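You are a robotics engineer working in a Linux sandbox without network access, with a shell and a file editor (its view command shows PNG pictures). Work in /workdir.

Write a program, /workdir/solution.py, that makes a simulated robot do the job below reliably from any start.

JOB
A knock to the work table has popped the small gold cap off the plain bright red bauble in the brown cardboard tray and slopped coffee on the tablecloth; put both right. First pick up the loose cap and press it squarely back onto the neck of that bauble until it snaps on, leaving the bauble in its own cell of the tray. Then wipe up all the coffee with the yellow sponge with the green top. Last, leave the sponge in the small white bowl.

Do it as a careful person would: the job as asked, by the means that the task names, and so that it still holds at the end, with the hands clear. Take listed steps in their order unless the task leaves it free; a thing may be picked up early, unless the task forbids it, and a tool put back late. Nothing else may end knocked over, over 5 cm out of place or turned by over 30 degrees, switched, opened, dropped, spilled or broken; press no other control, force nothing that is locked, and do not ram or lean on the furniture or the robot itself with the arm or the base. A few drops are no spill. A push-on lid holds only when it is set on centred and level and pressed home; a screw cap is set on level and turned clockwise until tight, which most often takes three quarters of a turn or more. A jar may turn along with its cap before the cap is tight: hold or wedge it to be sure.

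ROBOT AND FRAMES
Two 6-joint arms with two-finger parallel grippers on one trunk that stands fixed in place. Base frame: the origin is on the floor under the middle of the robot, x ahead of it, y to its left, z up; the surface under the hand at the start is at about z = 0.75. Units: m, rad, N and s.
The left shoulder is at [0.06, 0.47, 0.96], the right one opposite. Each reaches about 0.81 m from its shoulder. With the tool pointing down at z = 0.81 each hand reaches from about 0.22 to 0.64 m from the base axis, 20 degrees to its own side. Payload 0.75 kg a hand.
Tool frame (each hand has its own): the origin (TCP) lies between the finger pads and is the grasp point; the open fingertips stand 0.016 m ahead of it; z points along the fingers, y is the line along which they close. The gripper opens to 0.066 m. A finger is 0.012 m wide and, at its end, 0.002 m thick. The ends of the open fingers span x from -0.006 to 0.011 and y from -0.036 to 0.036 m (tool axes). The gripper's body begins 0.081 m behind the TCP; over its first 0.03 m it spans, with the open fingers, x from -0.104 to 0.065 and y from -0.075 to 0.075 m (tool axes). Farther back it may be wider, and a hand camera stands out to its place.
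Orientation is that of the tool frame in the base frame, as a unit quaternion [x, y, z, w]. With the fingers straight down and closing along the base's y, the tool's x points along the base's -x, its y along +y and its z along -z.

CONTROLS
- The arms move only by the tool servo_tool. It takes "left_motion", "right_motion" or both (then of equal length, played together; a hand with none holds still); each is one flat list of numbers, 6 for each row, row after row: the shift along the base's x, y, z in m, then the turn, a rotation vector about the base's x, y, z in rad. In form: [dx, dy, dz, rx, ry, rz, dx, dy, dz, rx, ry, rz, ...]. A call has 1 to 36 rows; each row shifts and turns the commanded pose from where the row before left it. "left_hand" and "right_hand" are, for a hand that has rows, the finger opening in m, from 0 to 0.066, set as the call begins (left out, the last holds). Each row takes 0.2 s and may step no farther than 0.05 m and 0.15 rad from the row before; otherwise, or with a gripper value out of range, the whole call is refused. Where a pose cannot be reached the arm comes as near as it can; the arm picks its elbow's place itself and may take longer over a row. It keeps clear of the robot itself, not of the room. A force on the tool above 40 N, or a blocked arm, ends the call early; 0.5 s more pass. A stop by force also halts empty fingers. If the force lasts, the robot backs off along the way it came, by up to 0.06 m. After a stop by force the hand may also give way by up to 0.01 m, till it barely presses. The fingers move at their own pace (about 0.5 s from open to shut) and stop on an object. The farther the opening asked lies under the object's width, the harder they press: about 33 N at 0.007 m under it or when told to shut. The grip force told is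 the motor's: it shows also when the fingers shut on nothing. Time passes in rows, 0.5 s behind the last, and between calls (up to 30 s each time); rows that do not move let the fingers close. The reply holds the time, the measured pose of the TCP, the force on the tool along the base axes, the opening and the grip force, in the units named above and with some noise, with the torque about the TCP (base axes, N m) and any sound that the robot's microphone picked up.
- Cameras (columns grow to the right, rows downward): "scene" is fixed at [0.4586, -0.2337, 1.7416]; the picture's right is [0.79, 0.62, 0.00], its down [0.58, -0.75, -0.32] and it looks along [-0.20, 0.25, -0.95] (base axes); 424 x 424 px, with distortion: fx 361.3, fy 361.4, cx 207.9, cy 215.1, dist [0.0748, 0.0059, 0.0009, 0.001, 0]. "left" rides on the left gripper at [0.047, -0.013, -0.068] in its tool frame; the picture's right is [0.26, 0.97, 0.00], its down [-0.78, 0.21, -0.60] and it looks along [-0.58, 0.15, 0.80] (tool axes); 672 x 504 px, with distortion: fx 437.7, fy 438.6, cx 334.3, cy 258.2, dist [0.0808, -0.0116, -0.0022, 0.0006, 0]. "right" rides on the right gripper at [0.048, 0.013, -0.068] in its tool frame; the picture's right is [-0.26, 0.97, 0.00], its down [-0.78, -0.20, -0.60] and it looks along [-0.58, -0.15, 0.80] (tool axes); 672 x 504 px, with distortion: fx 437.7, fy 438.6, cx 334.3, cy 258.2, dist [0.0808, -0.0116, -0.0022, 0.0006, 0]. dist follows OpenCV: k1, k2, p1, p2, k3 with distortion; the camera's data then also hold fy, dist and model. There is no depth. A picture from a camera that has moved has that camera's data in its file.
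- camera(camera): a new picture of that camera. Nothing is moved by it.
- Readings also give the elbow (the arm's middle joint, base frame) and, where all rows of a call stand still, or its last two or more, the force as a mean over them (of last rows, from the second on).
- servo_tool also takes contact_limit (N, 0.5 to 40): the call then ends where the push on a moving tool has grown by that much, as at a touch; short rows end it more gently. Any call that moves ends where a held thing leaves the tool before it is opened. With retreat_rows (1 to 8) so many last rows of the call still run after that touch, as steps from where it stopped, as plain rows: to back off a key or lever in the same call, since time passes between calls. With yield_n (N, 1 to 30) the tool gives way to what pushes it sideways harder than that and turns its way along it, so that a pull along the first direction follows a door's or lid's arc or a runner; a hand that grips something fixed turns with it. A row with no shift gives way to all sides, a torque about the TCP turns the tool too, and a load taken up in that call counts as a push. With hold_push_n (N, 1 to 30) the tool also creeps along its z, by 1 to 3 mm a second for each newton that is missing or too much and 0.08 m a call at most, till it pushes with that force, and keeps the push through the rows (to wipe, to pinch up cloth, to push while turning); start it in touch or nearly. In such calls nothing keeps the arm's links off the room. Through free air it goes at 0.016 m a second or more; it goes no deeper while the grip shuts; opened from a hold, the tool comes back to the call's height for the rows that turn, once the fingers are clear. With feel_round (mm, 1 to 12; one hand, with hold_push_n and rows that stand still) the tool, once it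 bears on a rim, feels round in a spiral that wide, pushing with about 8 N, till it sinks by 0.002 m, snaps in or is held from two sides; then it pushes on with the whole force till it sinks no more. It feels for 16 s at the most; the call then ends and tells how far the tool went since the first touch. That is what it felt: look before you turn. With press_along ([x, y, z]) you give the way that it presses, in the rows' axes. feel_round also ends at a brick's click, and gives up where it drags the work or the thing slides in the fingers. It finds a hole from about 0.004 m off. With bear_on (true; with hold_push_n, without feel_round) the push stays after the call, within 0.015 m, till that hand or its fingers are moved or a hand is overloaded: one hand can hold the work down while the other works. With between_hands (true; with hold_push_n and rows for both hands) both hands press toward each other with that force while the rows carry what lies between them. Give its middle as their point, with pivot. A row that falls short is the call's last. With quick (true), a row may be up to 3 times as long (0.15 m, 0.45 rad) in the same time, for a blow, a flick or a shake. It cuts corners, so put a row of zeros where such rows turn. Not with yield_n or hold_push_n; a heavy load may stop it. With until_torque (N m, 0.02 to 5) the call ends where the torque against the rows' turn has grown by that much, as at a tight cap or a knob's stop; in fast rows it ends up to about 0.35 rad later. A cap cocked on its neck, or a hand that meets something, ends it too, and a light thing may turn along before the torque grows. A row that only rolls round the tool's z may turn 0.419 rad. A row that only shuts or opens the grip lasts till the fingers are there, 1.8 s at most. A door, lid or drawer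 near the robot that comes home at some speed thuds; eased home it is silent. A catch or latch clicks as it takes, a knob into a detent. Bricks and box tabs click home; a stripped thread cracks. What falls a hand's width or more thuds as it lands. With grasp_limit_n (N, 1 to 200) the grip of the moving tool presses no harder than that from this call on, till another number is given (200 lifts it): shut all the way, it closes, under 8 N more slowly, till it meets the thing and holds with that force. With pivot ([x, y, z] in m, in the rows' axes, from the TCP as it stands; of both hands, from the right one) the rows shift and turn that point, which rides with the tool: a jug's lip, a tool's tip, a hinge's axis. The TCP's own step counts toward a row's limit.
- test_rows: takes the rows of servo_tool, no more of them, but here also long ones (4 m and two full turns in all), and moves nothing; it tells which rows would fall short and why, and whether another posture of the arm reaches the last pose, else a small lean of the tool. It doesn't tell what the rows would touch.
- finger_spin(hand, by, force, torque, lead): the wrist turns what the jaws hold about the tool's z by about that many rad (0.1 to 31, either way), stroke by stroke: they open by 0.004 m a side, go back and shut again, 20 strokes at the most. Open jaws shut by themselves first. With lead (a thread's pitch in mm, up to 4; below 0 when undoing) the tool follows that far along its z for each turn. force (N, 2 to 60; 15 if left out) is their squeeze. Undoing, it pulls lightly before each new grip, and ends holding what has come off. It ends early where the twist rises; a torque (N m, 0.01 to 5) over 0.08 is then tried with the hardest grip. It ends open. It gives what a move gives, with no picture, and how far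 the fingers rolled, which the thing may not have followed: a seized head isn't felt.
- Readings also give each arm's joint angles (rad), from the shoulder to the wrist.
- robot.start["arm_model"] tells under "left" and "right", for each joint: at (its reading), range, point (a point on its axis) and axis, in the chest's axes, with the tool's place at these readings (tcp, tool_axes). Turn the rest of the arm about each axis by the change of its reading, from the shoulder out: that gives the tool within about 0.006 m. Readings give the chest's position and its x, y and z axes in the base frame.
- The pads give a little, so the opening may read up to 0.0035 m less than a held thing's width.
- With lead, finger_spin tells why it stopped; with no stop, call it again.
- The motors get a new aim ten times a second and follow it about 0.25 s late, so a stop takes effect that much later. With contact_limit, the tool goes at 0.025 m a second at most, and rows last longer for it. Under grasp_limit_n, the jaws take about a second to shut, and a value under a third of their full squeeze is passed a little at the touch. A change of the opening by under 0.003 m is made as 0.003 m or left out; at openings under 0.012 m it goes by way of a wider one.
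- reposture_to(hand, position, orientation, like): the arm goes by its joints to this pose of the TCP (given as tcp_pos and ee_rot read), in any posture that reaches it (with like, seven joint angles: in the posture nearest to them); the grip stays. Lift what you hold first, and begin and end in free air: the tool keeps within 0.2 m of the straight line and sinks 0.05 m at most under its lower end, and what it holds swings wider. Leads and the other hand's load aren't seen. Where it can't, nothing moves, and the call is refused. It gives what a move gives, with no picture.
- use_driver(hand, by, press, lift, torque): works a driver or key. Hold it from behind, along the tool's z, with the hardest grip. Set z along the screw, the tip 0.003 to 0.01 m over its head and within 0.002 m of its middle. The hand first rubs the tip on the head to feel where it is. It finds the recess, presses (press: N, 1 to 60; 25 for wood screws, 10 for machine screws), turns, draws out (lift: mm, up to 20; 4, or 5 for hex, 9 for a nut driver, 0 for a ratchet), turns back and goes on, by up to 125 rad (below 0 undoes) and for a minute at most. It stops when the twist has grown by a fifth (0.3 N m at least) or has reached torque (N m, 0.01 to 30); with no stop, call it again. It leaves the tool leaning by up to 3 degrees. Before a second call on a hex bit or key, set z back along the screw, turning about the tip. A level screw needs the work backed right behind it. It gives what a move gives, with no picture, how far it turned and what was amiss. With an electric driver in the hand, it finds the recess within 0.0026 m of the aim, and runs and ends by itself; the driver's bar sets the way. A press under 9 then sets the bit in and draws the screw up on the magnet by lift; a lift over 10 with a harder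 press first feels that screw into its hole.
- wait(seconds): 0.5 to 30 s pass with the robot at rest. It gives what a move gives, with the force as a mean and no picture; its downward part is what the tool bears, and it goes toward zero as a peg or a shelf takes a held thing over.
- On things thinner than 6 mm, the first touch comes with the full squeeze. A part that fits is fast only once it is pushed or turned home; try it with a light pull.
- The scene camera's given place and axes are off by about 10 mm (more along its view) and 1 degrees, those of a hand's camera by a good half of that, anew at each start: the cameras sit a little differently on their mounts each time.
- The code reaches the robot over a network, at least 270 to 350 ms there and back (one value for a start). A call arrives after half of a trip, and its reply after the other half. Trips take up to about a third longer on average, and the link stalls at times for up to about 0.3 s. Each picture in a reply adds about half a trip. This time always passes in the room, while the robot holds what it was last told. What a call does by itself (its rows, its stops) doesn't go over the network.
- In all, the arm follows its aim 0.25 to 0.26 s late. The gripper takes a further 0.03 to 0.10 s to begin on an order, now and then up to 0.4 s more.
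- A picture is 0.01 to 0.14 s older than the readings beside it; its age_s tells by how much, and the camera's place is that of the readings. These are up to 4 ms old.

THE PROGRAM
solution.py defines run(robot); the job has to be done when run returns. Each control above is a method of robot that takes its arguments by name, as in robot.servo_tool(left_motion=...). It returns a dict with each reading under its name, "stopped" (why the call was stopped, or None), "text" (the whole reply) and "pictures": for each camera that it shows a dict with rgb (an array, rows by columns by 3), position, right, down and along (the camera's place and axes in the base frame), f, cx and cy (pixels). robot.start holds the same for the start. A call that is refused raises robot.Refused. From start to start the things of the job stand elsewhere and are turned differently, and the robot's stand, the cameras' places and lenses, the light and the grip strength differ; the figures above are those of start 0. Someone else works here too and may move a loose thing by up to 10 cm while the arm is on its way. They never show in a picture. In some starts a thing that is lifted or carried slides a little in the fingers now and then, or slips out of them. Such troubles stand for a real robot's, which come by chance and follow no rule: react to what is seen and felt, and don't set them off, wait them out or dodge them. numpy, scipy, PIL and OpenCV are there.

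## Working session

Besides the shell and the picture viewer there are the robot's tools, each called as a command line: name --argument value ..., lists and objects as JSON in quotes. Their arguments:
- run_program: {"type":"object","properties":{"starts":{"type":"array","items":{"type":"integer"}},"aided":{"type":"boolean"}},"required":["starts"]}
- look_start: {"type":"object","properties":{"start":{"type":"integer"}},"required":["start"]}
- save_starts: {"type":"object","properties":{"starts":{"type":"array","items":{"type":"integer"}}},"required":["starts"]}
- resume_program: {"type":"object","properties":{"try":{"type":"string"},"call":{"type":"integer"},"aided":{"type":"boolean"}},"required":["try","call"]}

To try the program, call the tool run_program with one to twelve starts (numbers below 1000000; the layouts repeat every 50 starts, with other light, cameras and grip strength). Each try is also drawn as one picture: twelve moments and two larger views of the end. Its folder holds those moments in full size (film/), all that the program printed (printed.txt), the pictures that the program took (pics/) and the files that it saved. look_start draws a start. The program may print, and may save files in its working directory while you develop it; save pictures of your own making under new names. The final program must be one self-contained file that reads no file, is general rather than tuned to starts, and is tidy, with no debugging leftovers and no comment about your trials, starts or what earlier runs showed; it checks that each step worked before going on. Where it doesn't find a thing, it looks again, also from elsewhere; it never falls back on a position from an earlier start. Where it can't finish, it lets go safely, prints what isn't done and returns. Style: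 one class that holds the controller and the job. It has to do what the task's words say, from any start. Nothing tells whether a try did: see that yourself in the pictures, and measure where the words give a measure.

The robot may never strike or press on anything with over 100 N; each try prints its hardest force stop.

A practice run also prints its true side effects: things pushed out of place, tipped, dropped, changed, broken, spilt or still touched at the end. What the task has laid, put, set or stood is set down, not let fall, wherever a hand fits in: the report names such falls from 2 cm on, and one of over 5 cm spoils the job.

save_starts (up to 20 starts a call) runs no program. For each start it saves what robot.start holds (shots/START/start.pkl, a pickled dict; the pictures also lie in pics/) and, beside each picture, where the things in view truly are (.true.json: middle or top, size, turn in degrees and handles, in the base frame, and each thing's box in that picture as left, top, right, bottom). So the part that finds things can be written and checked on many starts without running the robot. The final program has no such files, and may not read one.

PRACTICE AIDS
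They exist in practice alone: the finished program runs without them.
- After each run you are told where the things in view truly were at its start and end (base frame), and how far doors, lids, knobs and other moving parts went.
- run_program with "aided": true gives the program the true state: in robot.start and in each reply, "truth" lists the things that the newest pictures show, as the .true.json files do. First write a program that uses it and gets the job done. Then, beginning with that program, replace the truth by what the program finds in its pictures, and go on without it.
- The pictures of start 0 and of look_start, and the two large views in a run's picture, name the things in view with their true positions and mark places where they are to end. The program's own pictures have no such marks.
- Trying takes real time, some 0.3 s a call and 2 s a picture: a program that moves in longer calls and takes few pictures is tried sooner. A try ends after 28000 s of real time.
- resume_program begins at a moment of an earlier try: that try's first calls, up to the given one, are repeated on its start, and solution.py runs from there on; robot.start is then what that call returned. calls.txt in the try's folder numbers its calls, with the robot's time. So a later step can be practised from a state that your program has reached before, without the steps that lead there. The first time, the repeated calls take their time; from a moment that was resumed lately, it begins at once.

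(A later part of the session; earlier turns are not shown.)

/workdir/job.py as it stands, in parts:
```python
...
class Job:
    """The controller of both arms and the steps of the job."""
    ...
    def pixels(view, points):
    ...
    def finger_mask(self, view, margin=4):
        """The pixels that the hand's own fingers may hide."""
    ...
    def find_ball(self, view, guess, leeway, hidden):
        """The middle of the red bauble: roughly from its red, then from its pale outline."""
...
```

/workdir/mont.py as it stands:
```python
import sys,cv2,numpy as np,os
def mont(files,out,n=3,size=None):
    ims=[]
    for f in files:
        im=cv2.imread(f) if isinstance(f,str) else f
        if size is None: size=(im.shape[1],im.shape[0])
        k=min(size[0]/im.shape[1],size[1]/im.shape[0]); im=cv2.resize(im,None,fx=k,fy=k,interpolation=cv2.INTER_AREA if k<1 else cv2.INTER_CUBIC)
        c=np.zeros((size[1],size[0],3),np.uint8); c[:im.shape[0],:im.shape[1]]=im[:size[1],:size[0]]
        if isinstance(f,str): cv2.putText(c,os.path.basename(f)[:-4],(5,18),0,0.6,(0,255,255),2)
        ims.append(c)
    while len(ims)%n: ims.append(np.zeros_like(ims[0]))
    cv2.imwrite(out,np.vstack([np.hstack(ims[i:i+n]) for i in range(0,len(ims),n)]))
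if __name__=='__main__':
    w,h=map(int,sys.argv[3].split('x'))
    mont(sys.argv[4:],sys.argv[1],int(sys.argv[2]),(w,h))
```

```bash
cd /workdir && cat src/00_head.py src/05_init.py src/10_geom.py src/15_arm.py
```

```text
"""Cap the red bauble, wipe up the coffee and leave the sponge in the bowl."""
from types import SimpleNamespace

import cv2
import numpy as np
from scipy.ndimage import gaussian_filter, map_coordinates
from scipy.optimize import least_squares
from scipy.spatial.transform import Rotation

UP = np.array([0.0, 0.0, 1.0])
DOWNWARD = np.diag([-1.0, 1.0, -1.0])
JOINTS = [0, 1, 3, 4, 5, 6]
TABLE_Z = 0.75

# The fingers in the tool frame; y counts outward from a pad's face.
TIP = np.array([0.0036, 0.0, 0.016])
FINGER_EDGES = (
    ((0.0095, 0.0042, 0.0110), (0.0142, 0.0142, -0.0120)),
    ((0.0072, -0.0001, 0.0160), (0.0000, -0.0001, 0.0160)),
    ((-0.0020, 0.0001, 0.0140), (-0.0129, 0.0031, -0.0160)),
)
PLAY = np.array([0.003, 0.015, 0.009, 0.003, 0.005, 0.003])

CAP_RADIUS = 0.008
PETAL_RADIUS = 0.009
PETAL_DROP = 0.003
BALL_RADIUS = 0.030
NECK_RISE = 0.035
BORE_RADIUS = 0.0062


class Job:
    """The controller of both arms and the steps of the job."""

    def __init__(self, robot):
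        self.robot = robot
        self.now = dict(robot.start)
        self.arms = {hand: self.make_arm(hand) for hand in ("left", "right")}

    def make_arm(self, hand):
        start = self.robot.start
        model, chest = start["arm_model"][hand], np.array(start["chest position"])
        position, axes = self.reading(hand)
        view = self.as_view(start["pictures"][hand])
        mount = (axes.T @ view.axes, (view.eye - position) @ axes)
        return SimpleNamespace(
            zero=np.array(model["at"])[JOINTS], points=np.array(model["point"])[JOINTS] + chest,
            hinges=self.unit(np.array(model["axis"])[JOINTS]), tcp=np.array(model["tcp"]) + chest,
            tool=Rotation.from_matrix(np.array(model["tool_axes"]).T).as_matrix(),
            aim=(position, axes), lag=np.c_[np.zeros(6), PLAY],
            doubt=np.tile(np.diag([0.008, 0.002]) ** 2, (6, 1, 1)),
            given_mount=mount, mount=mount, fix=np.eye(3))

    # ------------------------------------------------------------ geometry

    @staticmethod
    def turn(vector):
        return Rotation.from_rotvec(vector).as_matrix()

    @staticmethod
    def turn_of(matrix):
        return Rotation.from_matrix(matrix).as_rotvec()

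    @staticmethod
    def unit(vector):
        vector = np.asarray(vector, float)
        return vector / np.maximum(np.linalg.norm(vector, axis=-1, keepdims=True), 1e-12)

    def swing(self, source, goal):
        """The shortest turn that takes one direction to another."""
        source, goal = self.unit(source), self.unit(goal)
        axis = np.cross(source, goal)
        return self.turn(self.unit(axis) * np.arctan2(np.linalg.norm(axis), source @ goal))

    def ring(self, centre, axis, radius, count=48):
        angle = np.linspace(0, 2 * np.pi, count, endpoint=False)
        flat = np.c_[np.cos(angle), np.sin(angle), np.zeros(count)]
        return centre + radius * flat @ self.swing(UP, axis).T

    @staticmethod
    def as_view(picture):
        lens = np.array([[picture["f"], 0, picture["cx"]],
                         [0, picture.get("fy", picture["f"]), picture["cy"]], [0, 0, 1.0]])
        axes = np.array([picture["right"], picture["down"], picture["along"]], float).T
        return SimpleNamespace(rgb=np.asarray(picture["rgb"]), lens=lens,
                               dist=np.array(picture.get("dist", np.zeros(5)), float),
                               axes=Rotation.from_matrix(axes).as_matrix(),
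                               eye=np.array(picture["position"], float))

    @staticmethod
    def pixels(view, points):
        local = (np.asarray(points, float) - view.eye) @ view.axes
        depth = np.maximum(local[..., 2], 1e-3)
        x, y = np.clip(local[..., 0] / depth, -2, 2), np.clip(local[..., 1] / depth, -2, 2)
        k1, k2, p1, p2, k3 = view.dist
        r2 = x * x + y * y
        bounded = np.minimum(r2, 2.0)
        gain = 1 + bounded * (k1 + bounded * (k2 + bounded * k3))
        bent = np.stack([x * gain + 2 * p1 * x * y + p2 * (r2 + 2 * x * x),
                         y * gain + 2 * p2 * x * y + p1 * (r2 + 2 * y * y)], -1)
        return bent * np.diag(view.lens)[:2] + view.lens[:2, 2]

    def rays(self, view, pixels):
        flat = cv2.undistortPoints(np.array(pixels, float).reshape(-1, 1, 2), view.lens, view.dist)[:, 0]
        return self.unit(np.c_[flat, np.ones(len(flat))]) @ view.axes.T

    def on_plane(self, view, pixels, height):
        rays = self.rays(view, pixels)
        return view.eye + rays * (height - view.eye[2]) / np.minimum(rays[:, 2:], -1e-3)

    @staticmethod
    def sample(image, pixels):
        return map_coordinates(image, [pixels[..., 1], pixels[..., 0]], order=1, mode="nearest")

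    @staticmethod
    def in_picture(view, pixels, margin=0):
        rows, columns = view.rgb.shape[:2]
        return np.all((pixels >= margin) & (pixels <= [columns - 1 - margin, rows - 1 - margin]), axis=-1)

    def seek_edges(self, image, pixels, normals, reach):
        """Where the image rises most steeply along each normal, and how steeply."""
        steps = np.arange(-reach - 1.5, reach + 1.51, 0.25)
        profile = self.sample(image, pixels[:, None] + steps[None, :, None] * normals[:, None])
        slope = np.gradient(profile, 0.25, axis=1)
        peak = np.where(np.abs(steps) <= reach, slope, -np.inf).argmax(1)
        steepest = slope[np.arange(len(peak)), peak]
        weight = np.maximum(slope - 0.5 * steepest[:, None], 0) * (np.abs(steps - steps[peak, None]) <= 1.5)
        offset = (weight * steps).sum(1) / np.maximum(weight.sum(1), 1e-9)
        return pixels + offset[:, None] * normals, steepest

    def outward(self, outline):
        """The outward normals of a closed, convex outline."""
        along = np.roll(outline, -1, 0) - np.roll(outline, 1, 0)
        normals = self.unit(along[:, ::-1] * [1, -1])
        return normals * np.sign(np.sum(normals * (outline - outline.mean(0))))

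    @staticmethod
    def blobs(mask, least, gap=3):
        """The connected parts of a mask as lists of pixels, the largest first."""
        kernel = cv2.getStructuringElement(cv2.MORPH_ELLIPSE, (gap, gap))
        joined = cv2.morphologyEx(mask.astype(np.uint8), cv2.MORPH_CLOSE, kernel)
        count, labels, stats, _ = cv2.connectedComponentsWithStats(joined)
        order = sorted(range(1, count), key=lambda i: -stats[i, 4])
        return [np.argwhere(labels == i)[:, ::-1].astype(float) for i in order if stats[i, 4] >= least]

    # ------------------------------------------------------------- the arms

    def reading(self, hand):
        return (np.array(self.now[hand + "_tcp_pos"], float),
                Rotation.from_quat(self.now[hand + "_ee_rot"]).as_matrix())

    def pose(self, hand):
        """The fingertips' middle and the tool's axes, with the lean that the camera has shown."""
        position, axes = self.reading(hand)
        axes = self.arms[hand].fix @ axes
        return position + axes @ TIP, axes

    def opening(self, hand):
        return self.now[hand + "_grip_width"]

    def forward(self, arm, angles):
        rotation, shift, hinges, points = np.eye(3), np.zeros(3), [], []
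        for hinge, point, angle in zip(arm.hinges, arm.points, angles - arm.zero):
            hinge, point = rotation @ hinge, rotation @ point + shift
            step = self.turn(hinge * angle)
            rotation, shift = step @ rotation, step @ (shift - point) + point
            hinges.append(hinge)
            points.append(point)
        position = rotation @ arm.tcp + shift
        jacobian = np.vstack([np.cross(hinges, position - np.array(points)).T, np.array(hinges).T])
        return position, rotation @ arm.tool, jacobian

    def inverse(self, arm, position, axes, angles):
        for _ in range(12):
            here, facing, jacobian = self.forward(arm, angles)
            error = np.r_[position - here, self.turn_of(axes @ facing.T)]
            if np.abs(error).max() < 1e-6:
                break
            step = np.linalg.solve(jacobian.T @ jacobian + 1e-6 * np.eye(6), jacobian.T @ error)
            angles = angles + np.clip(step, -0.3, 0.3)
        return angles

    def joints(self, hand):
        coarse = np.array(self.now[hand + "_joint angles"], float)[JOINTS]
        return self.inverse(self.arms[hand], *self.reading(hand), coarse)

    def send(self, hand, aims, **options):
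        """Play a list of commanded poses; False if the robot ended the call early."""
        arm = self.arms[hand]
        rows = []
        for position, axes in aims:
            step = np.r_[position - arm.aim[0], self.turn_of(axes @ arm.aim[1].T)]
            parts = 1 + int(max(np.linalg.norm(step[:3]) / 0.049, np.linalg.norm(step[3:]) / 0.148))
            rows += [step / parts] * parts
            arm.aim = (position, axes)
        for first in range(0, len(rows), 36):
            motion = [float(value) for value in np.ravel(rows[first:first + 36])]
            self.now.update(self.robot.servo_tool(**{hand + "_motion": motion}, **options))
            if self.now["stopped"]:
                self.lose_aim(hand)
                return False
        return True

    def lose_aim(self, hand):
        """After a stop the commanded pose is known only to lie near the tool."""
        arm = self.arms[hand]
        arm.aim = self.forward(arm, self.joints(hand) + arm.lag[:, 0])[:2]
        arm.doubt[:, 0, 0] += 0.012 ** 2

    def steer(self, hand, path, learn=True, rest=True, **options):
        """Lead the joints along a path, each command ahead of its joint by that joint's friction."""
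        arm = self.arms[hand]
        first = before = self.joints(hand)
        lead, aims = np.zeros(6), []
        for angles in path:
            lead, before = np.clip(lead + (angles - before) / 0.0007, -1, 1), angles
            aims.append(self.forward(arm, angles + arm.lag[:, 0] + lead * arm.lag[:, 1])[:2])
        if rest:
            aims += [aims[-1]] * 3 + [self.forward(arm, path[-1] + arm.lag[:, 0])[:2]]
        if not self.send(hand, aims, **options):
            return False
        travel = np.abs(path[-1] - first).max()
        arm.doubt += np.diag([0.0002 + 0.03 * travel, 0.0001 + 0.002 * travel]) ** 2
        for joint, miss in enumerate(path[-1] - self.joints(hand)):
            if learn and rest and abs(lead[joint]) > 0.9 and abs(miss) < 0.04:
                sense, doubt = np.array([1.0, lead[joint]]), arm.doubt[joint]
                gain = doubt @ sense / (sense @ doubt @ sense + (0.0018 + 0.01 * travel) ** 2)
                arm.lag[joint] += gain * miss
                doubt -= np.outer(gain, sense @ doubt)
        arm.lag[:, 1] = np.clip(arm.lag[:, 1], 0.3 * PLAY, 1.8 * PLAY)
        return True

    def follow(self, hand, poses, **options):
        arm, path = self.arms[hand], [self.joints(hand)]
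        for tip, axes in poses:
            path.append(self.inverse(arm, tip - axes @ TIP, arm.fix.T @ axes, path[-1]))
        return self.steer(hand, path[1:], **options)

    def line(self, start, goal, step):
        """Poses along a straight way that begins and ends gently."""
        shift, turn = goal[0] - start[0], self.turn_of(goal[1] @ start[1].T)
        count = 2 + int(max(np.linalg.norm(shift) / step, np.linalg.norm(turn) / 0.09))
        shares = (1 - np.cos(np.pi * np.arange(1, count + 1) / count)) / 2
        return [(start[0] + share * shift, self.turn(share * turn) @ start[1]) for share in shares]

    def move(self, hand, tip, axes=None, step=0.025, **options):
        start = self.pose(hand)
        goal = (np.array(tip, float), start[1] if axes is None else axes)
        return self.follow(hand, self.line(start, goal, step), **options)

    def grip(self, hand, opening, force=None):
        options = {hand + "_hand": float(opening)}
        if force:
            options["grasp_limit_n"] = force
        self.send(hand, [self.arms[hand].aim] * (7 if force else 3), **options)
        return self.opening(hand)

    def look(self, camera):
        return self.placed(self.robot.camera(camera=camera)["pictures"][camera], camera)

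    def placed(self, picture, camera):
        """A picture with the best known place of its camera."""
        view = self.as_view(picture)
        if camera in self.arms:
            axes, eye = self.arms[camera].given_mount
            view.read_tool = view.axes @ axes.T
            view.tcp = view.eye - view.read_tool @ eye
            view.opening = self.opening(camera)
            self.relocate(view, camera)
        return view

    def relocate(self, view, hand):
        arm = self.arms[hand]
        view.tool = arm.fix @ view.read_tool
        view.axes = view.tool @ arm.mount[0]
        view.eye = view.tcp + view.tool @ arm.mount[1]
```

```bash
cd /workdir && cat src/20_calib.py src/30_close.py src/32_held.py
```

```text
    # --------------------------------------------------------- calibration

    def finger_edges(self, opening, count=16):
        """Points on the fingers' outlines in the tool frame, and the way that each edge runs."""
        points, ways = [], []
        for side in (-1, 1):
            for (start, end), sense in zip(FINGER_EDGES, (-1, 1, 1)):
                edge = (np.linspace(start, end, count) + [0, opening / 2, 0]) * [1, side, 1]
                points.append(edge)
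                ways.append(np.tile(self.unit(edge[-1] - edge[0]) * sense * side, (count, 1)))
        return np.vstack(points), np.vstack(ways)

    def fit_mount(self, views, axes, eye):
        """The place of a hand camera in its tool frame, from the dark fingers in its pictures."""
        greys = [gaussian_filter(view.rgb.mean(2), 0.7) for view in views]
        edges = [self.finger_edges(view.opening) for view in views]

        def camera(error):
            return SimpleNamespace(lens=views[0].lens, dist=views[0].dist,
                                   axes=self.turn(error[:3]) @ axes, eye=eye + error[3:])

        def outline(error, points, ways):
            spots = self.pixels(camera(error), points)
            along = self.unit(self.pixels(camera(error), points + 1e-4 * ways) - spots)
            return spots, along[:, ::-1] * [-1, 1]

        error = np.zeros(6)
        for step, span, gap in ((0.0015, 13, 5.0), (0.0005, 4, 2.5)):
            shifts = error[3:] + step * (np.indices((2 * span + 1,) * 3).reshape(3, -1).T - span)
            score = -np.sum((shifts / 0.006) ** 2, axis=1) * 0.002
            for grey, (points, ways) in zip(greys, edges):
                shade = gaussian_filter(np.log(np.clip(grey, 45, 110)), gap / 2)
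                normals = outline(error, points[::3], ways[::3])[1]
                spots = self.pixels(camera(np.zeros(6)), points[::3] - shifts[:, None])
                rise = self.sample(shade, spots + gap * normals) - self.sample(shade, spots - gap * normals)
                score += rise.mean(1) / len(views)
            error[3:] = shifts[score.argmax()]
        for reach in (5, 3, 2):
            found = []
            for grey, (points, ways) in zip(greys, edges):
                spots, normals = outline(error, points, ways)
                spots, steep = self.seek_edges(grey, spots, normals, reach)
                keep = steep > 8
                found.append((points[keep], spots[keep], normals[keep]))
            points, spots, normals = (np.vstack(part) for part in zip(*found))

            def misfit(guess):
                off = np.sum((self.pixels(camera(guess), points) - spots) * normals, axis=1)
                return np.r_[off, guess[:3] * 40, guess[3:] * 20]

            error = least_squares(misfit, error, loss="soft_l1", f_scale=0.3, x_scale=0.005).x
        share = np.sum(np.abs(misfit(error)[:-6]) < 0.7) / sum(len(edge[0]) for edge in edges)
        return camera(error).axes, camera(error).eye, share

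    def finger_mask(self, view, margin=4):
        """The pixels that the hand's own fingers may hide."""
        mask = np.zeros(view.rgb.shape[:2], np.uint8)
        corners = []
        for (start, end) in (FINGER_EDGES[0], FINGER_EDGES[2]):
            start, end = np.array(start), np.array(end)
            corners += [start + (end - start) * (z - start[2]) / (end[2] - start[2]) for z in (TIP[2], -0.045)]
        corners += [corners[0] * [1, 0, 1], corners[1] * [1, 0.2, 1], corners[3] + [0, 0.03, 0]]
        corners = np.array(corners)
        corners = np.linspace(corners[:, None], corners[None], 12).reshape(-1, 3)
        for side in (-1, 1):
            points = (corners + [0, view.opening / 2, 0]) * [1, side, 1]
            spots = self.pixels(view, view.tcp + points @ view.tool.T)
            cv2.fillConvexPoly(mask, cv2.convexHull(np.round(spots).astype(np.int32)), 1)
        return cv2.dilate(mask, np.ones((2 * margin + 1,) * 2, np.uint8)) > 0

    def find_vertical(self, view):
        """The true upward direction in the view's frame, from the edges of box-shaped things."""
        grey = cv2.undistort(cv2.cvtColor(view.rgb, cv2.COLOR_RGB2GRAY), view.lens, view.dist)
        clear = cv2.undistort(np.uint8(~self.finger_mask(view)), view.lens, view.dist)
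        clear = cv2.erode(clear, np.ones((9, 9), np.uint8), borderValue=0) * 1.0
        grey = (255 * np.sqrt(cv2.GaussianBlur(grey, (0, 0), 0.6) / 255.0)).astype(np.uint8)
        lines = cv2.createLineSegmentDetector().detect(grey)[0]
        if lines is None:
            return None
        ends = lines.reshape(-1, 2, 2).astype(float)
        length = np.linalg.norm(ends[:, 1] - ends[:, 0], axis=1)
        keep = (length > 22) & (self.sample(clear, ends.mean(1)) == 1)
        ends, length = ends[keep], length[keep]
        if len(ends) < 8:
            return None
        rays = np.concatenate([(ends - view.lens[:2, 2]) / np.diag(view.lens)[:2], np.ones((len(ends), 2, 1))], 2)
        normals = self.unit(np.cross(rays[:, 0], rays[:, 1])) @ view.axes.T
        middles = self.unit(rays.mean(1)) @ view.axes.T
        noise = np.hypot(0.003, 0.3 / length)

        def misfits(frames):
            lever = np.sqrt(np.maximum(1 - (middles @ frames) ** 2, 0.02))
            return np.min(np.abs(normals @ frames) / lever, axis=-1)

        tilts = np.radians(np.indices((17, 17)).reshape(2, -1).T - 8.0)
        tilts = self.turn(np.c_[tilts, np.zeros(len(tilts))])
        best = []
        for yaw in np.radians(np.arange(90.0)):
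            frames = tilts @ self.turn(UP * yaw)
            score = np.exp(-0.5 * (misfits(frames) / np.hypot(noise, 0.008)) ** 2) @ length
            best.append((score.max(), frames[score.argmax()]))
        frame = max(best, key=lambda item: item[0])[1]
        fit = least_squares(lambda turn: misfits(self.turn(turn) @ frame) / noise, np.zeros(3),
                            loss="arctan", f_scale=1.5, x_scale=0.01)
        frame = self.turn(fit.x) @ frame
        agree = misfits(frame) < 2 * noise
        family = np.argmin(np.abs(normals @ frame), axis=1)
        slopes = (np.cross(frame.T[family], normals) / noise[:, None])[agree]
        doubt = np.sqrt(np.trace(np.linalg.inv(slopes.T @ slopes + np.eye(3))[:2, :2]))
        return SimpleNamespace(up=frame[:, 2], doubt=doubt, lines=ends[agree], others=ends[~agree], frame=frame)

    # ------------------------------------------------------ close-up finders

    @staticmethod
    def colours(view, blur=0.7):
        """Red, green and blue with the white cloth as 1, 1, 1."""
        rgb = gaussian_filter(view.rgb.astype(np.float32), (blur, blur, 0))
        pale = rgb[::4, ::4].reshape(-1, 3)
        pale = pale[pale.min(1) > 0.7 * pale.max(1)]
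        grey = pale.mean(1)
        pale = pale[grey >= np.percentile(grey, 70)]
        return np.moveaxis(rgb / np.maximum(np.median(pale, axis=0), 1), 2, 0)

    def ball_outline(self, view, centre, count=96):
        way = centre - view.eye
        sine = BALL_RADIUS / np.linalg.norm(way)
        return self.pixels(view, self.ring(centre - way * sine ** 2, way, BALL_RADIUS * np.sqrt(1 - sine ** 2), count))

    def find_ball(self, view, guess, leeway, hidden):
        """The middle of the red bauble: roughly from its red, then from its pale outline."""
        red, green, blue = self.colours(view, 0.8)
        redness = (red - green) / (red + green + 0.06)
        centre = guess
        if leeway:
            blobs = self.blobs((redness > 0.25) & (blue > 0.6 * green) & ~hidden, 400, 7)
            ways = [self.unit(self.rays(view, blob[::7]).mean(0)) for blob in blobs]
            centres = [view.eye + np.linalg.norm(guess - view.eye) * way for way in ways]
            centre = next((place for place in centres if np.linalg.norm(place - guess) < leeway + 0.02), None)
            if centre is None:
                return None
        free = 1.0 - cv2.dilate(hidden.astype(np.uint8), np.ones((7, 7), np.uint8))

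        def visible(spots):
            return (self.sample(free, spots) == 1) & self.in_picture(view, spots, 4)

        def fit(spots, start):
            rays = self.rays(view, spots)
            return least_squares(
                lambda point: (np.linalg.norm(np.cross(rays, point - view.eye), axis=1) - BALL_RADIUS) / 0.00015,
                start, loss="cauchy", x_scale=0.001)

        shade = -np.log((red + green) / 2 + 0.08)
        tint = gaussian_filter(np.clip(redness, 0.1, 0.35), 1.5)
        for step, count, gap in ((3.0, 60, 3.5), (1.0, 120, 1.5))[0 if leeway else 1:]:
            outline = self.ball_outline(view, centre, count)
            normals = self.outward(outline)
            shifts = step * (np.indices((19, 19, 11)).reshape(3, -1).T - [9, 9, 5])
            spots = outline + normals * (shifts[:, :2] @ normals.T + shifts[:, 2:])[..., None]
            rise = self.sample(shade, spots + gap * normals) - self.sample(shade, spots - gap * normals)
            inner = spots - 0.12 * (outline - outline.mean(0))
            fading = self.sample(tint, inner) - self.sample(tint, spots + gap * normals)
            spots = spots[((np.clip(rise, -0.1, 0.25) + 0.6 * fading) * visible(spots)).sum(1).argmax()]
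            centre = fit(spots, centre).x
        for reach in (2.0, 1.5):
            outline = self.ball_outline(view, centre, 180)
            spots, steep = self.seek_edges(shade, outline, self.outward(outline), reach)
            keep = visible(spots) & (steep > 0.025)
            if keep.sum() < 40:
                return None
            result = fit(spots[keep], centre)
            centre = result.x
        share = np.sum(np.abs(result.fun) < 2) / len(outline)
        return SimpleNamespace(centre=centre, share=share) if share > 0.25 else None

    def find_neck(self, view, ball, axis, hidden):
        """The way that the open neck points from the bauble's middle, from the outline of its dark bore."""
        shade = gaussian_filter(view.rgb @ [0.2, 0.5, 0.3], 0.7)
        logged = np.log(shade + 12)
        free = 1.0 - hidden
        frame = self.swing(UP, axis)

        def bore(lean, radius, count):
            way = frame @ self.unit([lean[0], lean[1], 1.0])
            return self.pixels(view, self.ring(ball + NECK_RISE * way, way, radius, count))

        leans = (np.indices((41, 41)).reshape(2, -1).T - 20) * 0.02
        mouths = ball + NECK_RISE * self.unit(np.c_[leans, np.ones(len(leans))]) @ frame.T
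        circle = self.ring(np.zeros(3), axis, BORE_RADIUS, 24)
        inner = self.pixels(view, mouths[:, None] + 0.8 * circle)
        outer = self.pixels(view, mouths[:, None] + 1.2 * circle)
        rise = np.clip(self.sample(logged, outer) - self.sample(logged, inner), -0.5, 0.7)
        guess = np.r_[leans[np.sum(rise * self.sample(free, outer) * self.sample(free, inner), 1).argmax()], 1.0]
        for reach in (3, 2, 1.5):
            outline = bore(guess, guess[2] * BORE_RADIUS, 64)
            normals = self.outward(outline)
            spots, steep = self.seek_edges(logged, outline, normals, reach)
            keep = (steep > 0.04) & (self.sample(free, spots) == 1) & self.in_picture(view, spots, 2)
            if keep.sum() < 20:
                return None
            fit = least_squares(
                lambda x: np.r_[np.sum((bore(x, x[2] * BORE_RADIUS, 64) - spots) * normals, axis=1)[keep],
                                (x[2] - 1) * 20], guess, loss="soft_l1", f_scale=0.3, x_scale=0.02)
            guess = fit.x
        share = np.sum(np.abs(fit.fun[:-1]) < 0.7) / 64
        if share < 0.3:
            return None
        return SimpleNamespace(axis=frame @ self.unit([guess[0], guess[1], 1.0]), share=share, size=guess[2])

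    def gold_blobs(self, view, least):
        red, green, blue = self.colours(view)
        gold = ((red + green) / 2 - blue > 0.27 * red + 0.03) & (green > 0.62 * red) & (green < 1.08 * red)
        return self.blobs(gold, least, 5)

    def blob_as_ball(self, view, blob, radius):
        """The middle of a roundish thing of a known radius, and how round it looks."""
        hull = cv2.convexHull(blob.astype(np.float32))[:, 0]
        rays = self.rays(view, hull)
        facing = self.swing(UP, rays.mean(0))
        flat = rays @ facing
        flat = (flat[:, :2] / flat[:, 2:] * 1000).astype(np.float32)
        moments = cv2.moments(flat)
        area = max(moments["m00"], 1e-6)
        ray = self.unit(facing @ [moments["m10"] / area, moments["m01"] / area, 1000])
        sides = cv2.minAreaRect(flat)[1]
        return view.eye + ray * radius * 1000 / np.sqrt(area / np.pi), min(sides) / max(max(sides), 1e-6)

    def cap_mask(self, view, held):
        """The pixels that the cap in the fingers may hide."""
        foot = view.tcp + view.tool @ (TIP + held)
        points = np.vstack([self.ring(foot + rise * UP, UP, PETAL_RADIUS + 0.001) for rise in (-PETAL_DROP, 0.012)])
        mask = np.zeros(view.rgb.shape[:2], np.uint8)
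        cv2.fillConvexPoly(mask, cv2.convexHull(np.round(self.pixels(view, points)).astype(np.int32)), 1)
        return mask > 0

    def find_held(self, view, held, way):
        """The middle of the cap's foot in the tool frame, from its near edge against the red bauble.

        One picture can't tell a shift along the line of sight, so the cap is sought along one way.
        """
        red, green, _ = self.colours(view, 0.6)
        redness = np.clip((red - green) / (red + green + 0.04), 0.15, 0.5)
        free = 1.0 - self.finger_mask(view, 2)
        angle = np.linspace(-1.0, 1.0, 60)
        spokes = np.c_[np.cos(angle), np.sin(angle), np.zeros(len(angle))]

        def arc(shift, radius=PETAL_RADIUS):
            points = TIP + held + PETAL_DROP * UP + np.multiply.outer(shift, way)[..., None, :] + radius * spokes
            return self.pixels(view, view.tcp + points @ view.tool.T)

        shifts = np.arange(-0.008, 0.008, 0.0002)
        inner, outer = arc(shifts, PETAL_RADIUS - 0.0008), arc(shifts, PETAL_RADIUS + 0.0008)
        rise = (self.sample(redness, outer) - self.sample(redness, inner)) * self.sample(free, outer)
        shift = shifts[rise.sum(1).argmax()]
        for _ in range(2):
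            normals = self.unit(arc(shift, PETAL_RADIUS + 0.0005) - arc(shift))
            spots, steep = self.seek_edges(redness, arc(shift), normals, 4.5)
            keep = (steep > 0.05) & (self.sample(free, spots + 3 * normals) == 1)
            if keep.sum() < 20:
                return None
            shift = least_squares(lambda x: np.sum((arc(x[0]) - spots) * normals, axis=1)[keep], [shift],
                                  loss="soft_l1", f_scale=2.0, x_scale=0.001).x[0]
        return held + shift * np.asarray(way)
```

```bash
cd /workdir && cat devbase.py devcap.py devtouch.py build.sh vw.py an6.py
```

```text
import pickle
np.set_printoptions(linewidth=200,suppress=True,precision=1)
class Dev(Job):
    verbose=True
    def __init__(s,robot):
        s.views=[]; super().__init__(robot)
    def follow(s,hand,poses,**k):
        r=super().follow(hand,poses,**k)
        if s.verbose:
            p,R=s.pose(hand); print('  mv t%.0f'%s.now['time_s'],hand[0],p*1e3,'err',(p-poses[-1][0])*1e3,np.degrees(s.turn_of(R@poses[-1][1].T)),'F',np.array(s.now[hand+'_force']),'w %.1f g %.0f'%(s.opening(hand)*1e3,s.now[hand+'_grip_force']),s.now['stopped'] or '',s.sound())
        return r
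    def sound(s):
        return ' '.join(l for l in s.now['text'].split('\n') if not l.startswith(('left','right','chest','time_s')))
    def look(s,c):
        r=s.robot.camera(camera=c); s.last_truth=r.get('truth'); v=s.placed(r['pictures'][c],c); v.truth=s.last_truth; s.views.append((c,s.now['time_s'],v)); return v
    def tru(s,name,near):
        T=getattr(s,'last_truth',None) or []
        T=[t for t in T if t['name']==name]
        if not T: return None
        t=min(T,key=lambda t:np.linalg.norm(np.array(t['centre'])-near)); return t['centre'],t.get('tilt')
    def dump(s): pickle.dump(s.views,open('views.pkl','wb'))
STIFF=np.array([120,200,260,40,37,40.])
def pick(J,robot,force=25,zt=.002):
    h='left'; arm=J.arms[h]
    red=np.array(robot.start['truth'][0]['centre'])-[0,0,.002]; cap=red+[-.084,-.258,-.034]
    J.verbose=False
    J.move('right',[.25,-.5,1.03],DOWNWARD)
    v0=J.placed(robot.start['pictures'][h],h)
    J.move(h,cap+[-.01,0,.13],DOWNWARD); v=J.look(h)
    arm.mount=J.fit_mount([v0,v],*arm.given_mount)[:2]; J.relocate(v,h)
    r=J.find_vertical(v); arm.fix=J.swing(r.up,UP)@arm.fix; J.relocate(v,h)
    def findcap(v):
        c=min((J.blob_as_ball(v,b,.008) for b in J.gold_blobs(v,200)),key=lambda c:np.linalg.norm(c[0]-cap))[0]
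        d=c-v.eye; p=v.eye+d*(cap[2]+.004-v.eye[2])/d[2]; return p-[0,0,.004]
    cap=findcap(v)
    J.move(h,cap+[0,0,.04],DOWNWARD,left_hand=.04); v2=J.look(h)
    m=J.fit_mount([v0,v,v2],*arm.given_mount); arm.mount=m[:2]; J.relocate(v2,h); cap=findcap(v2)
    J.move(h,cap+[0,0,.025],DOWNWARD)
    J.move(h,cap+[0,0,.012],DOWNWARD); cap=findcap(J.look(h))
    for k in range(6):
        J.move(h,cap+[0,0,zt],DOWNWARD)
        if np.linalg.norm(J.pose(h)[0]-cap-[0,0,zt])<.0012: break
    w=J.grip(h,0,force)
    p,R=J.pose(h); held=R.T@(cap-p); held[1]=0; print('grip',w,J.now['left_grip_force'],'held',held*1e3)
    J.move(h,cap+[0,0,.12],DOWNWARD)
    J.move(h,red+[0,0,.09],DOWNWARD)
    return red,held
def run(robot):
    J=Dev(robot); h='left'; arm=J.arms[h]; rng=np.random.default_rng(1); log=[]
    try:
        red,held=pick(J,robot,force=40); X=np.array([1.,0,0]); b=None
        def see(lee=0):
            v=J.look(h); hid=J.finger_mask(v)|J.cap_mask(v,held)
            return v,J.find_ball(v,b.centre if b else red,lee,hid),hid
        v,b,hid=see(.02); r=J.find_vertical(v); arm.fix=J.swing(r.up,UP)@arm.fix; J.relocate(v,h)
        J.move(h,b.centre+[0,0,.068],DOWNWARD)
        v,b,hid=see(.01); axis=J.find_neck(v,b.centre,UP,hid).axis; ball0=b.centre
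        def foot(q):
            p,R,Jm=J.forward(arm,q); o=arm.fix@R@(TIP+held)
            return p+o, Jm[:3]+np.cross(Jm[3:].T,o).T
        for k in range(16):
            J.move(h,b.centre+axis*NECK_RISE+[.006,0,.024]-DOWNWARD@held,DOWNWARD)
            v,b,hid=see(); n=J.find_neck(v,b.centre,UP,hid); axis=n.axis; t0=J.tru('plain bauble',red)
            J.move(h,b.centre+axis*NECK_RISE+[.001,-.0007,.004 if k else .006]-DOWNWARD@held,DOWNWARD)
            v,b,hid=see(); held=J.find_held(v,held,X)
            mouth=b.centre+axis*NECK_RISE; aim=mouth+(np.r_[rng.normal(size=2)*.0003,0] if k else [0,.0015,0]); steps=[]
            for i in range(10):
                q=J.joints(h); f,Jm=foot(q); land=f+Jm[:,1]*(aim[2]-f[2])/Jm[2,1]
                A=Jm[:2,[0,4]]-np.outer(Jm[:2,1],Jm[2,[0,4]])/Jm[2,1]
                d=np.zeros(6); d[[0,4]]=np.linalg.solve(A,(aim-land)[:2]); size=d*np.linalg.norm(Jm,axis=0)
                gap=f[2]-aim[2]; steps.append(np.r_[size[[0,4]],gap]*1e3)
                if np.abs(size).max()>.003 or not .0015<gap<.008: J.move(h,aim-Jm[:,1]/-Jm[2,1]*.004-DOWNWARD@held,DOWNWARD); continue
                d[np.abs(size)<.0003]=0
                if not d.any(): break
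                J.steer(h,[q+d/2,q+d])
            q=J.joints(h); f,Jm=foot(q); d=np.zeros(6); d[1]=(aim[2]-(.0025 if k else .005)-f[2])/Jm[2,1]; land=f+Jm[:,1]*(aim[2]-f[2])/Jm[2,1]
            J.steer(h,[q+d*s for s in (.25,.5,.75,1)],learn=False); F=J.now['left_force']; snd=J.sound()
            q2=J.joints(h); f,Jm=foot(q2)
            if k==0:
                ray=TIP+held-arm.mount[1]; held=held+ray/ray[2]*(f[2]-mouth[2])*[1,0,1]; f,Jm=foot(q2)
            at=f+Jm[:,1]*(aim[2]-f[2])/Jm[2,1]
            J.look(h); log.append(dict(k=k,steps=steps,plan=land-mouth,at=at-mouth,sink=(f-mouth)[2],ball=b.centre-ball0,axis=axis,held=held,dq=q2-q-d,snd=snd,cap=J.tru('bauble cap',red+[0,0,.04]),tb=J.tru('plain bauble',red),t0=t0,share=n.share))
            d[1]=(aim[2]+.005-f[2])/Jm[2,1]
            J.steer(h,[q2+d*s for s in (.33,.67,1)],learn=False)
    finally: J.dump(); pickle.dump(log,open('log.pkl','wb'))
#!/bin/bash
cd /workdir; cat src/*.py > job.py; if [ -n "$1" ]; then cat job.py $1 > solution.py; fi
import sys,pickle,numpy as np,cv2
from mont import mont
# vw.py run cols WxH crop(x0,y0,x1,y1|-) idx...
V=pickle.load(open(sys.argv[1]+'/views.pkl','rb')); w,h=map(int,sys.argv[3].split('x'))
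idx=[]
for a in sys.argv[5:]:
    if ':' in a: l,u=a.split(':'); idx+=list(range(int(l),min(int(u),len(V))))
    else: idx.append(int(a))
ims=[]
for i in idx or range(len(V)):
    c,t,v=V[i][:3]; im=v.rgb[...,::-1].copy()
    if sys.argv[4]!='-' and c!='scene': x0,y0,x1,y1=map(int,sys.argv[4].split(',')); im=im[y0:y1,x0:x1]
    k=min(w/im.shape[1],h/im.shape[0]); im=cv2.resize(im,None,fx=k,fy=k,interpolation=cv2.INTER_CUBIC if k>1 else cv2.INTER_AREA)
    cv2.putText(im,f'{i} t{t:.0f}',(4,16),0,.55,(0,255,255),2); ims.append(im)
mont(ims,'tmp/a.png',int(sys.argv[2]),(w,h)); print(len(V))
import pickle,glob,sys,numpy as np
np.set_printoptions(linewidth=250,suppress=True,precision=1)
for f in sorted(glob.glob(f'runs/{sys.argv[1]}_*/log.pkl')):
    print(f)
    for d in pickle.load(open(f,'rb')):
        print(d['k'],'n',len(d['steps']),'plan',d['plan'][:2]*1e3,'at',d['at'][:2]*1e3,'sink %.1f'%(d['sink']*1e3),'ball',d['ball'][:2]*1e3,'ax',np.degrees(d['axis'][:2]),d['t0'][1],'held %.1f'%(d['held'][0]*1e3),'tilts',d['cap'][1],d['tb'][1],d['cap'][0][2],d['snd'])
```

```bash
cd /workdir && ls runs | tail -8 && python3 - <<'E'
import pickle
V=pickle.load(open('runs/016_start0/views.pkl','rb'))
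print(len(V),[(i,round(t)) for i,(c,t,v) in enumerate(V)][:20])
print(V[5][2].truth[:3])
E
python3 vw.py runs/016_start0 3 500x420 230,150,480,360 2 4 5 6 7 8
```

```text
014_start2
014_start3
014_start4
015_start0
015_start3
016_start0
016_start1
016_start3
36 [(0, 8), (1, 12), (2, 17), (3, 35), (4, 38), (5, 41), (6, 44), (7, 67), (8, 72), (9, 74), (10, 83), (11, 88), (12, 91), (13, 98), (14, 103), (15, 105), (16, 128), (17, 133), (18, 136), (19, 141)]
[{'name': 'plain bauble', 'centre': [0.424, 0.328, 0.786], 'size': [0.06, 0.06, 0.065], 'yaw': -90.0, 'tilt': 0, 'foot_top_z': [0.754, 0.819]}, {'name': 'sponge', 'centre': [0.34, -0.234, 0.766], 'corners': [[0.389, -0.212, 0.753], [0.338, -0.18, 0.753], [0.291, -0.256, 0.767], [0.342, -0.288, 0.753]], 'top_z': 0.782}, {'name': 'weighing bowl', 'centre': [0.496, -0.226, 0.774], 'size': [0.1, 0.098, 0.049], 'yaw': 166.0, 'tilt': 0, 'foot_top_z': [0.75, 0.799]}]
36
```

View /workdir/tmp/a.png

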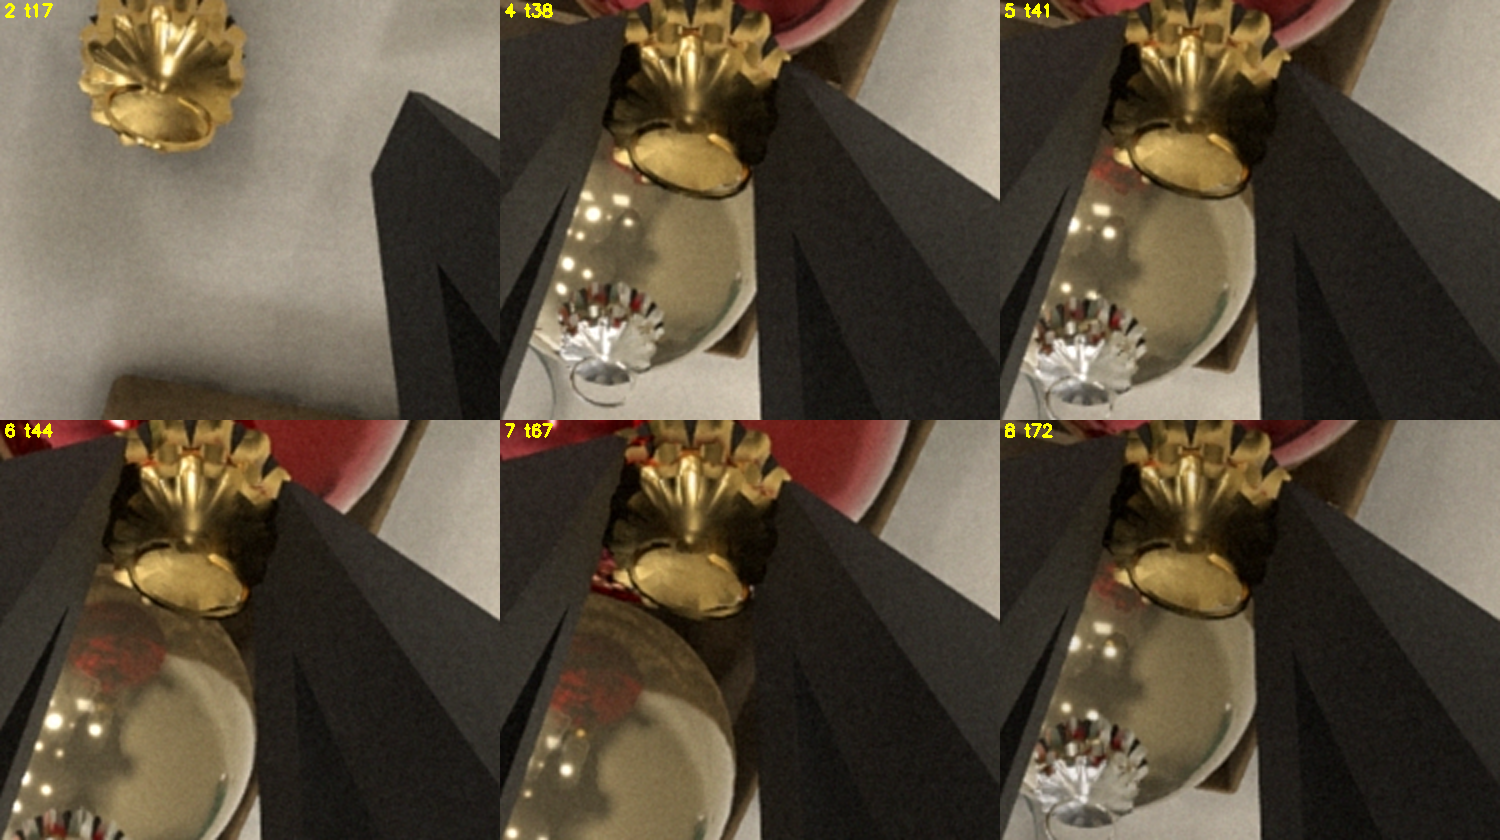

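```bash
cd /workdir && python3 vw.py runs/016_start0 3 500x420 200,0,500,252 4 5 6 7 8 9
```

```text
36
```

View /workdir/tmp/a.png

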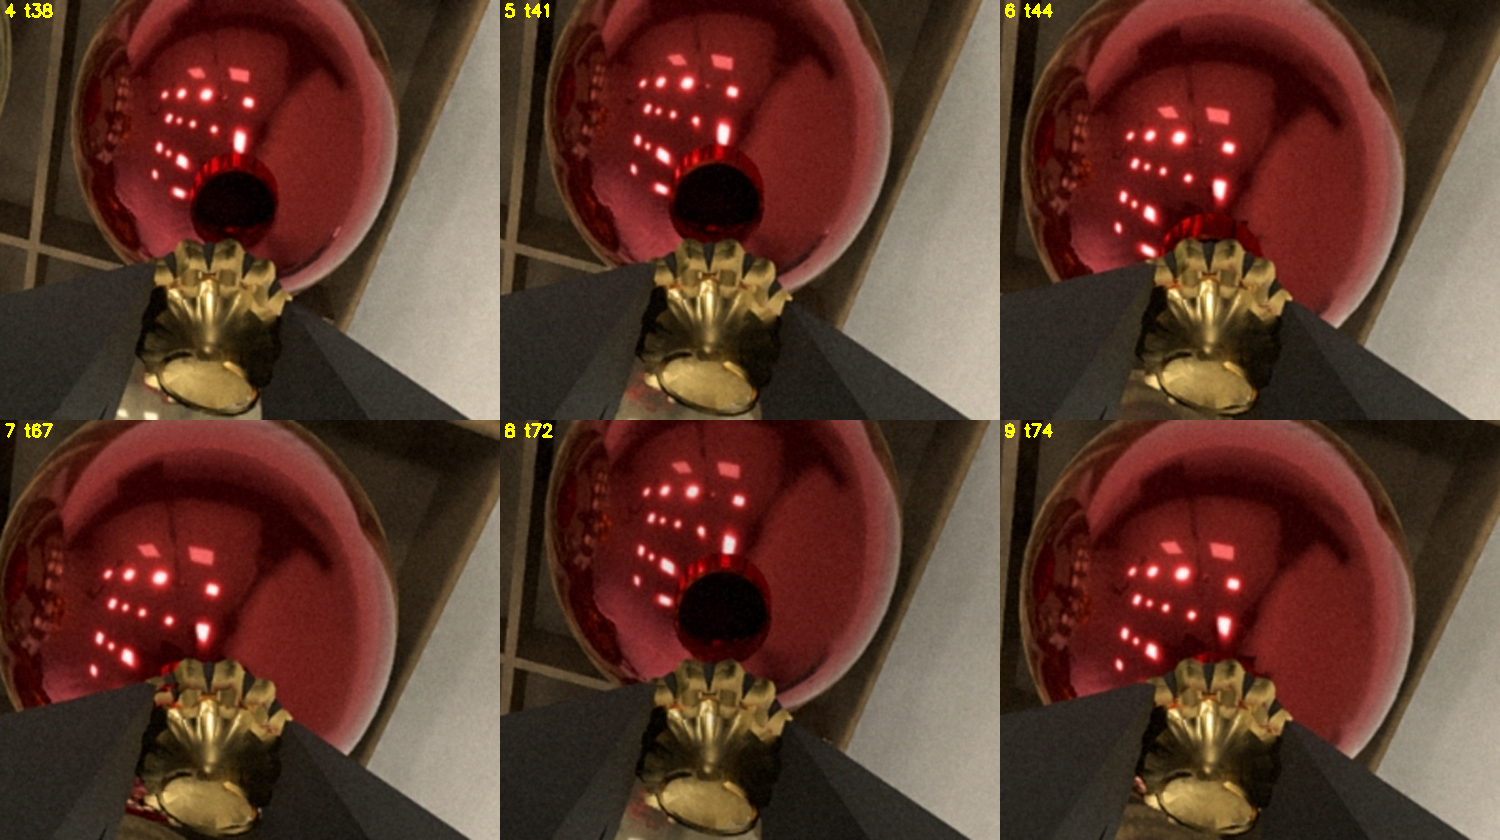

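```bash
cd /workdir && cat t7.py; ls runs/014_* runs/015_* -d; cat > t8.py <<'E'
import pickle,numpy as np,cv2,sys
from job import *
from mont import mont
J=Job.__new__(Job)
ims=[]
for run,i in (('016_start0',5),('016_start1',5),('016_start3',5),('014_start2',4),('014_start4',4)):
    V=pickle.load(open(f'runs/{run}/views.pkl','rb')); v=V[i][2]
    red=np.array(v.truth[0]['centre'])-[0,0,.002]
    hid=J.finger_mask(v); b=J.find_ball(v,red,.02,hid)
    c=J.pixels(v,b.centre+[0,0,.033]).astype(int)
    im=v.rgb[c[1]-40:c[1]+40,c[0]-40:c[0]+40].astype(np.float32)
    g=gaussian_filter(im,(.7,.7,0))
    a=255*(im/255)**.5
    gg=np.clip(g[...,1]*4,0,255)[...,None].repeat(3,2)
    rr=np.clip((g[...,1]+g[...,2])/(2*g[...,0]+10)*500,0,255)[...,None].repeat(3,2)
    ims.append([cv2.resize(x[...,::-1].astype(np.uint8),(320,320),interpolation=cv2.INTER_CUBIC) for x in (a,gg,rr)])
mont([x for r in zip(*ims) for x in r],'tmp/a.png',5,(320,320))
E
python3 t8.py
```

```text
import pickle,cv2,numpy as np,sys
from job import *
from mont import mont
J=Job.__new__(Job); np.set_printoptions(linewidth=200,suppress=True,precision=2)
ims=[]
for s,red,idx in ((0,[.424,.328,.784],(4,5,17,26,35)),(3,[.374,.278,.784],(3,4,5,8,17)),(1,[.324,.274,.784],(3,4,5))):
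    V=pickle.load(open(f'runs/016_start{s}/views.pkl','rb')); held=np.array([0,0,.001])
    for i in idx:
        v=V[i][2]; hid=J.finger_mask(v)|J.cap_mask(v,held); b=J.find_ball(v,np.array(red),.02,hid); cc=J.pixels(v,b.centre+UP*.035)
        k=320/100; o=cc.astype(int)-50; im=cv2.resize(v.rgb[o[1]:o[1]+100,o[0]:o[0]+100,::-1],(320,320),interpolation=cv2.INTER_CUBIC)
        im=(255*(im/255)**.5).astype(np.uint8)
        n=J.find_neck(v,b.centre,UP,hid)
        if n:
            for p in J.pixels(v,J.ring(b.centre+n.axis*NECK_RISE,n.axis,BORE_RADIUS*n.size,24)): cv2.circle(im,tuple(((p-o+.5)*k).astype(int)),1,(0,255,0),-1)
        ims.append(im)
mont(ims,'tmp/a.png',5,(320,320))
runs/014_start0
runs/014_start1
runs/014_start2
runs/014_start3
runs/014_start4
runs/015_start0
runs/015_start3
```

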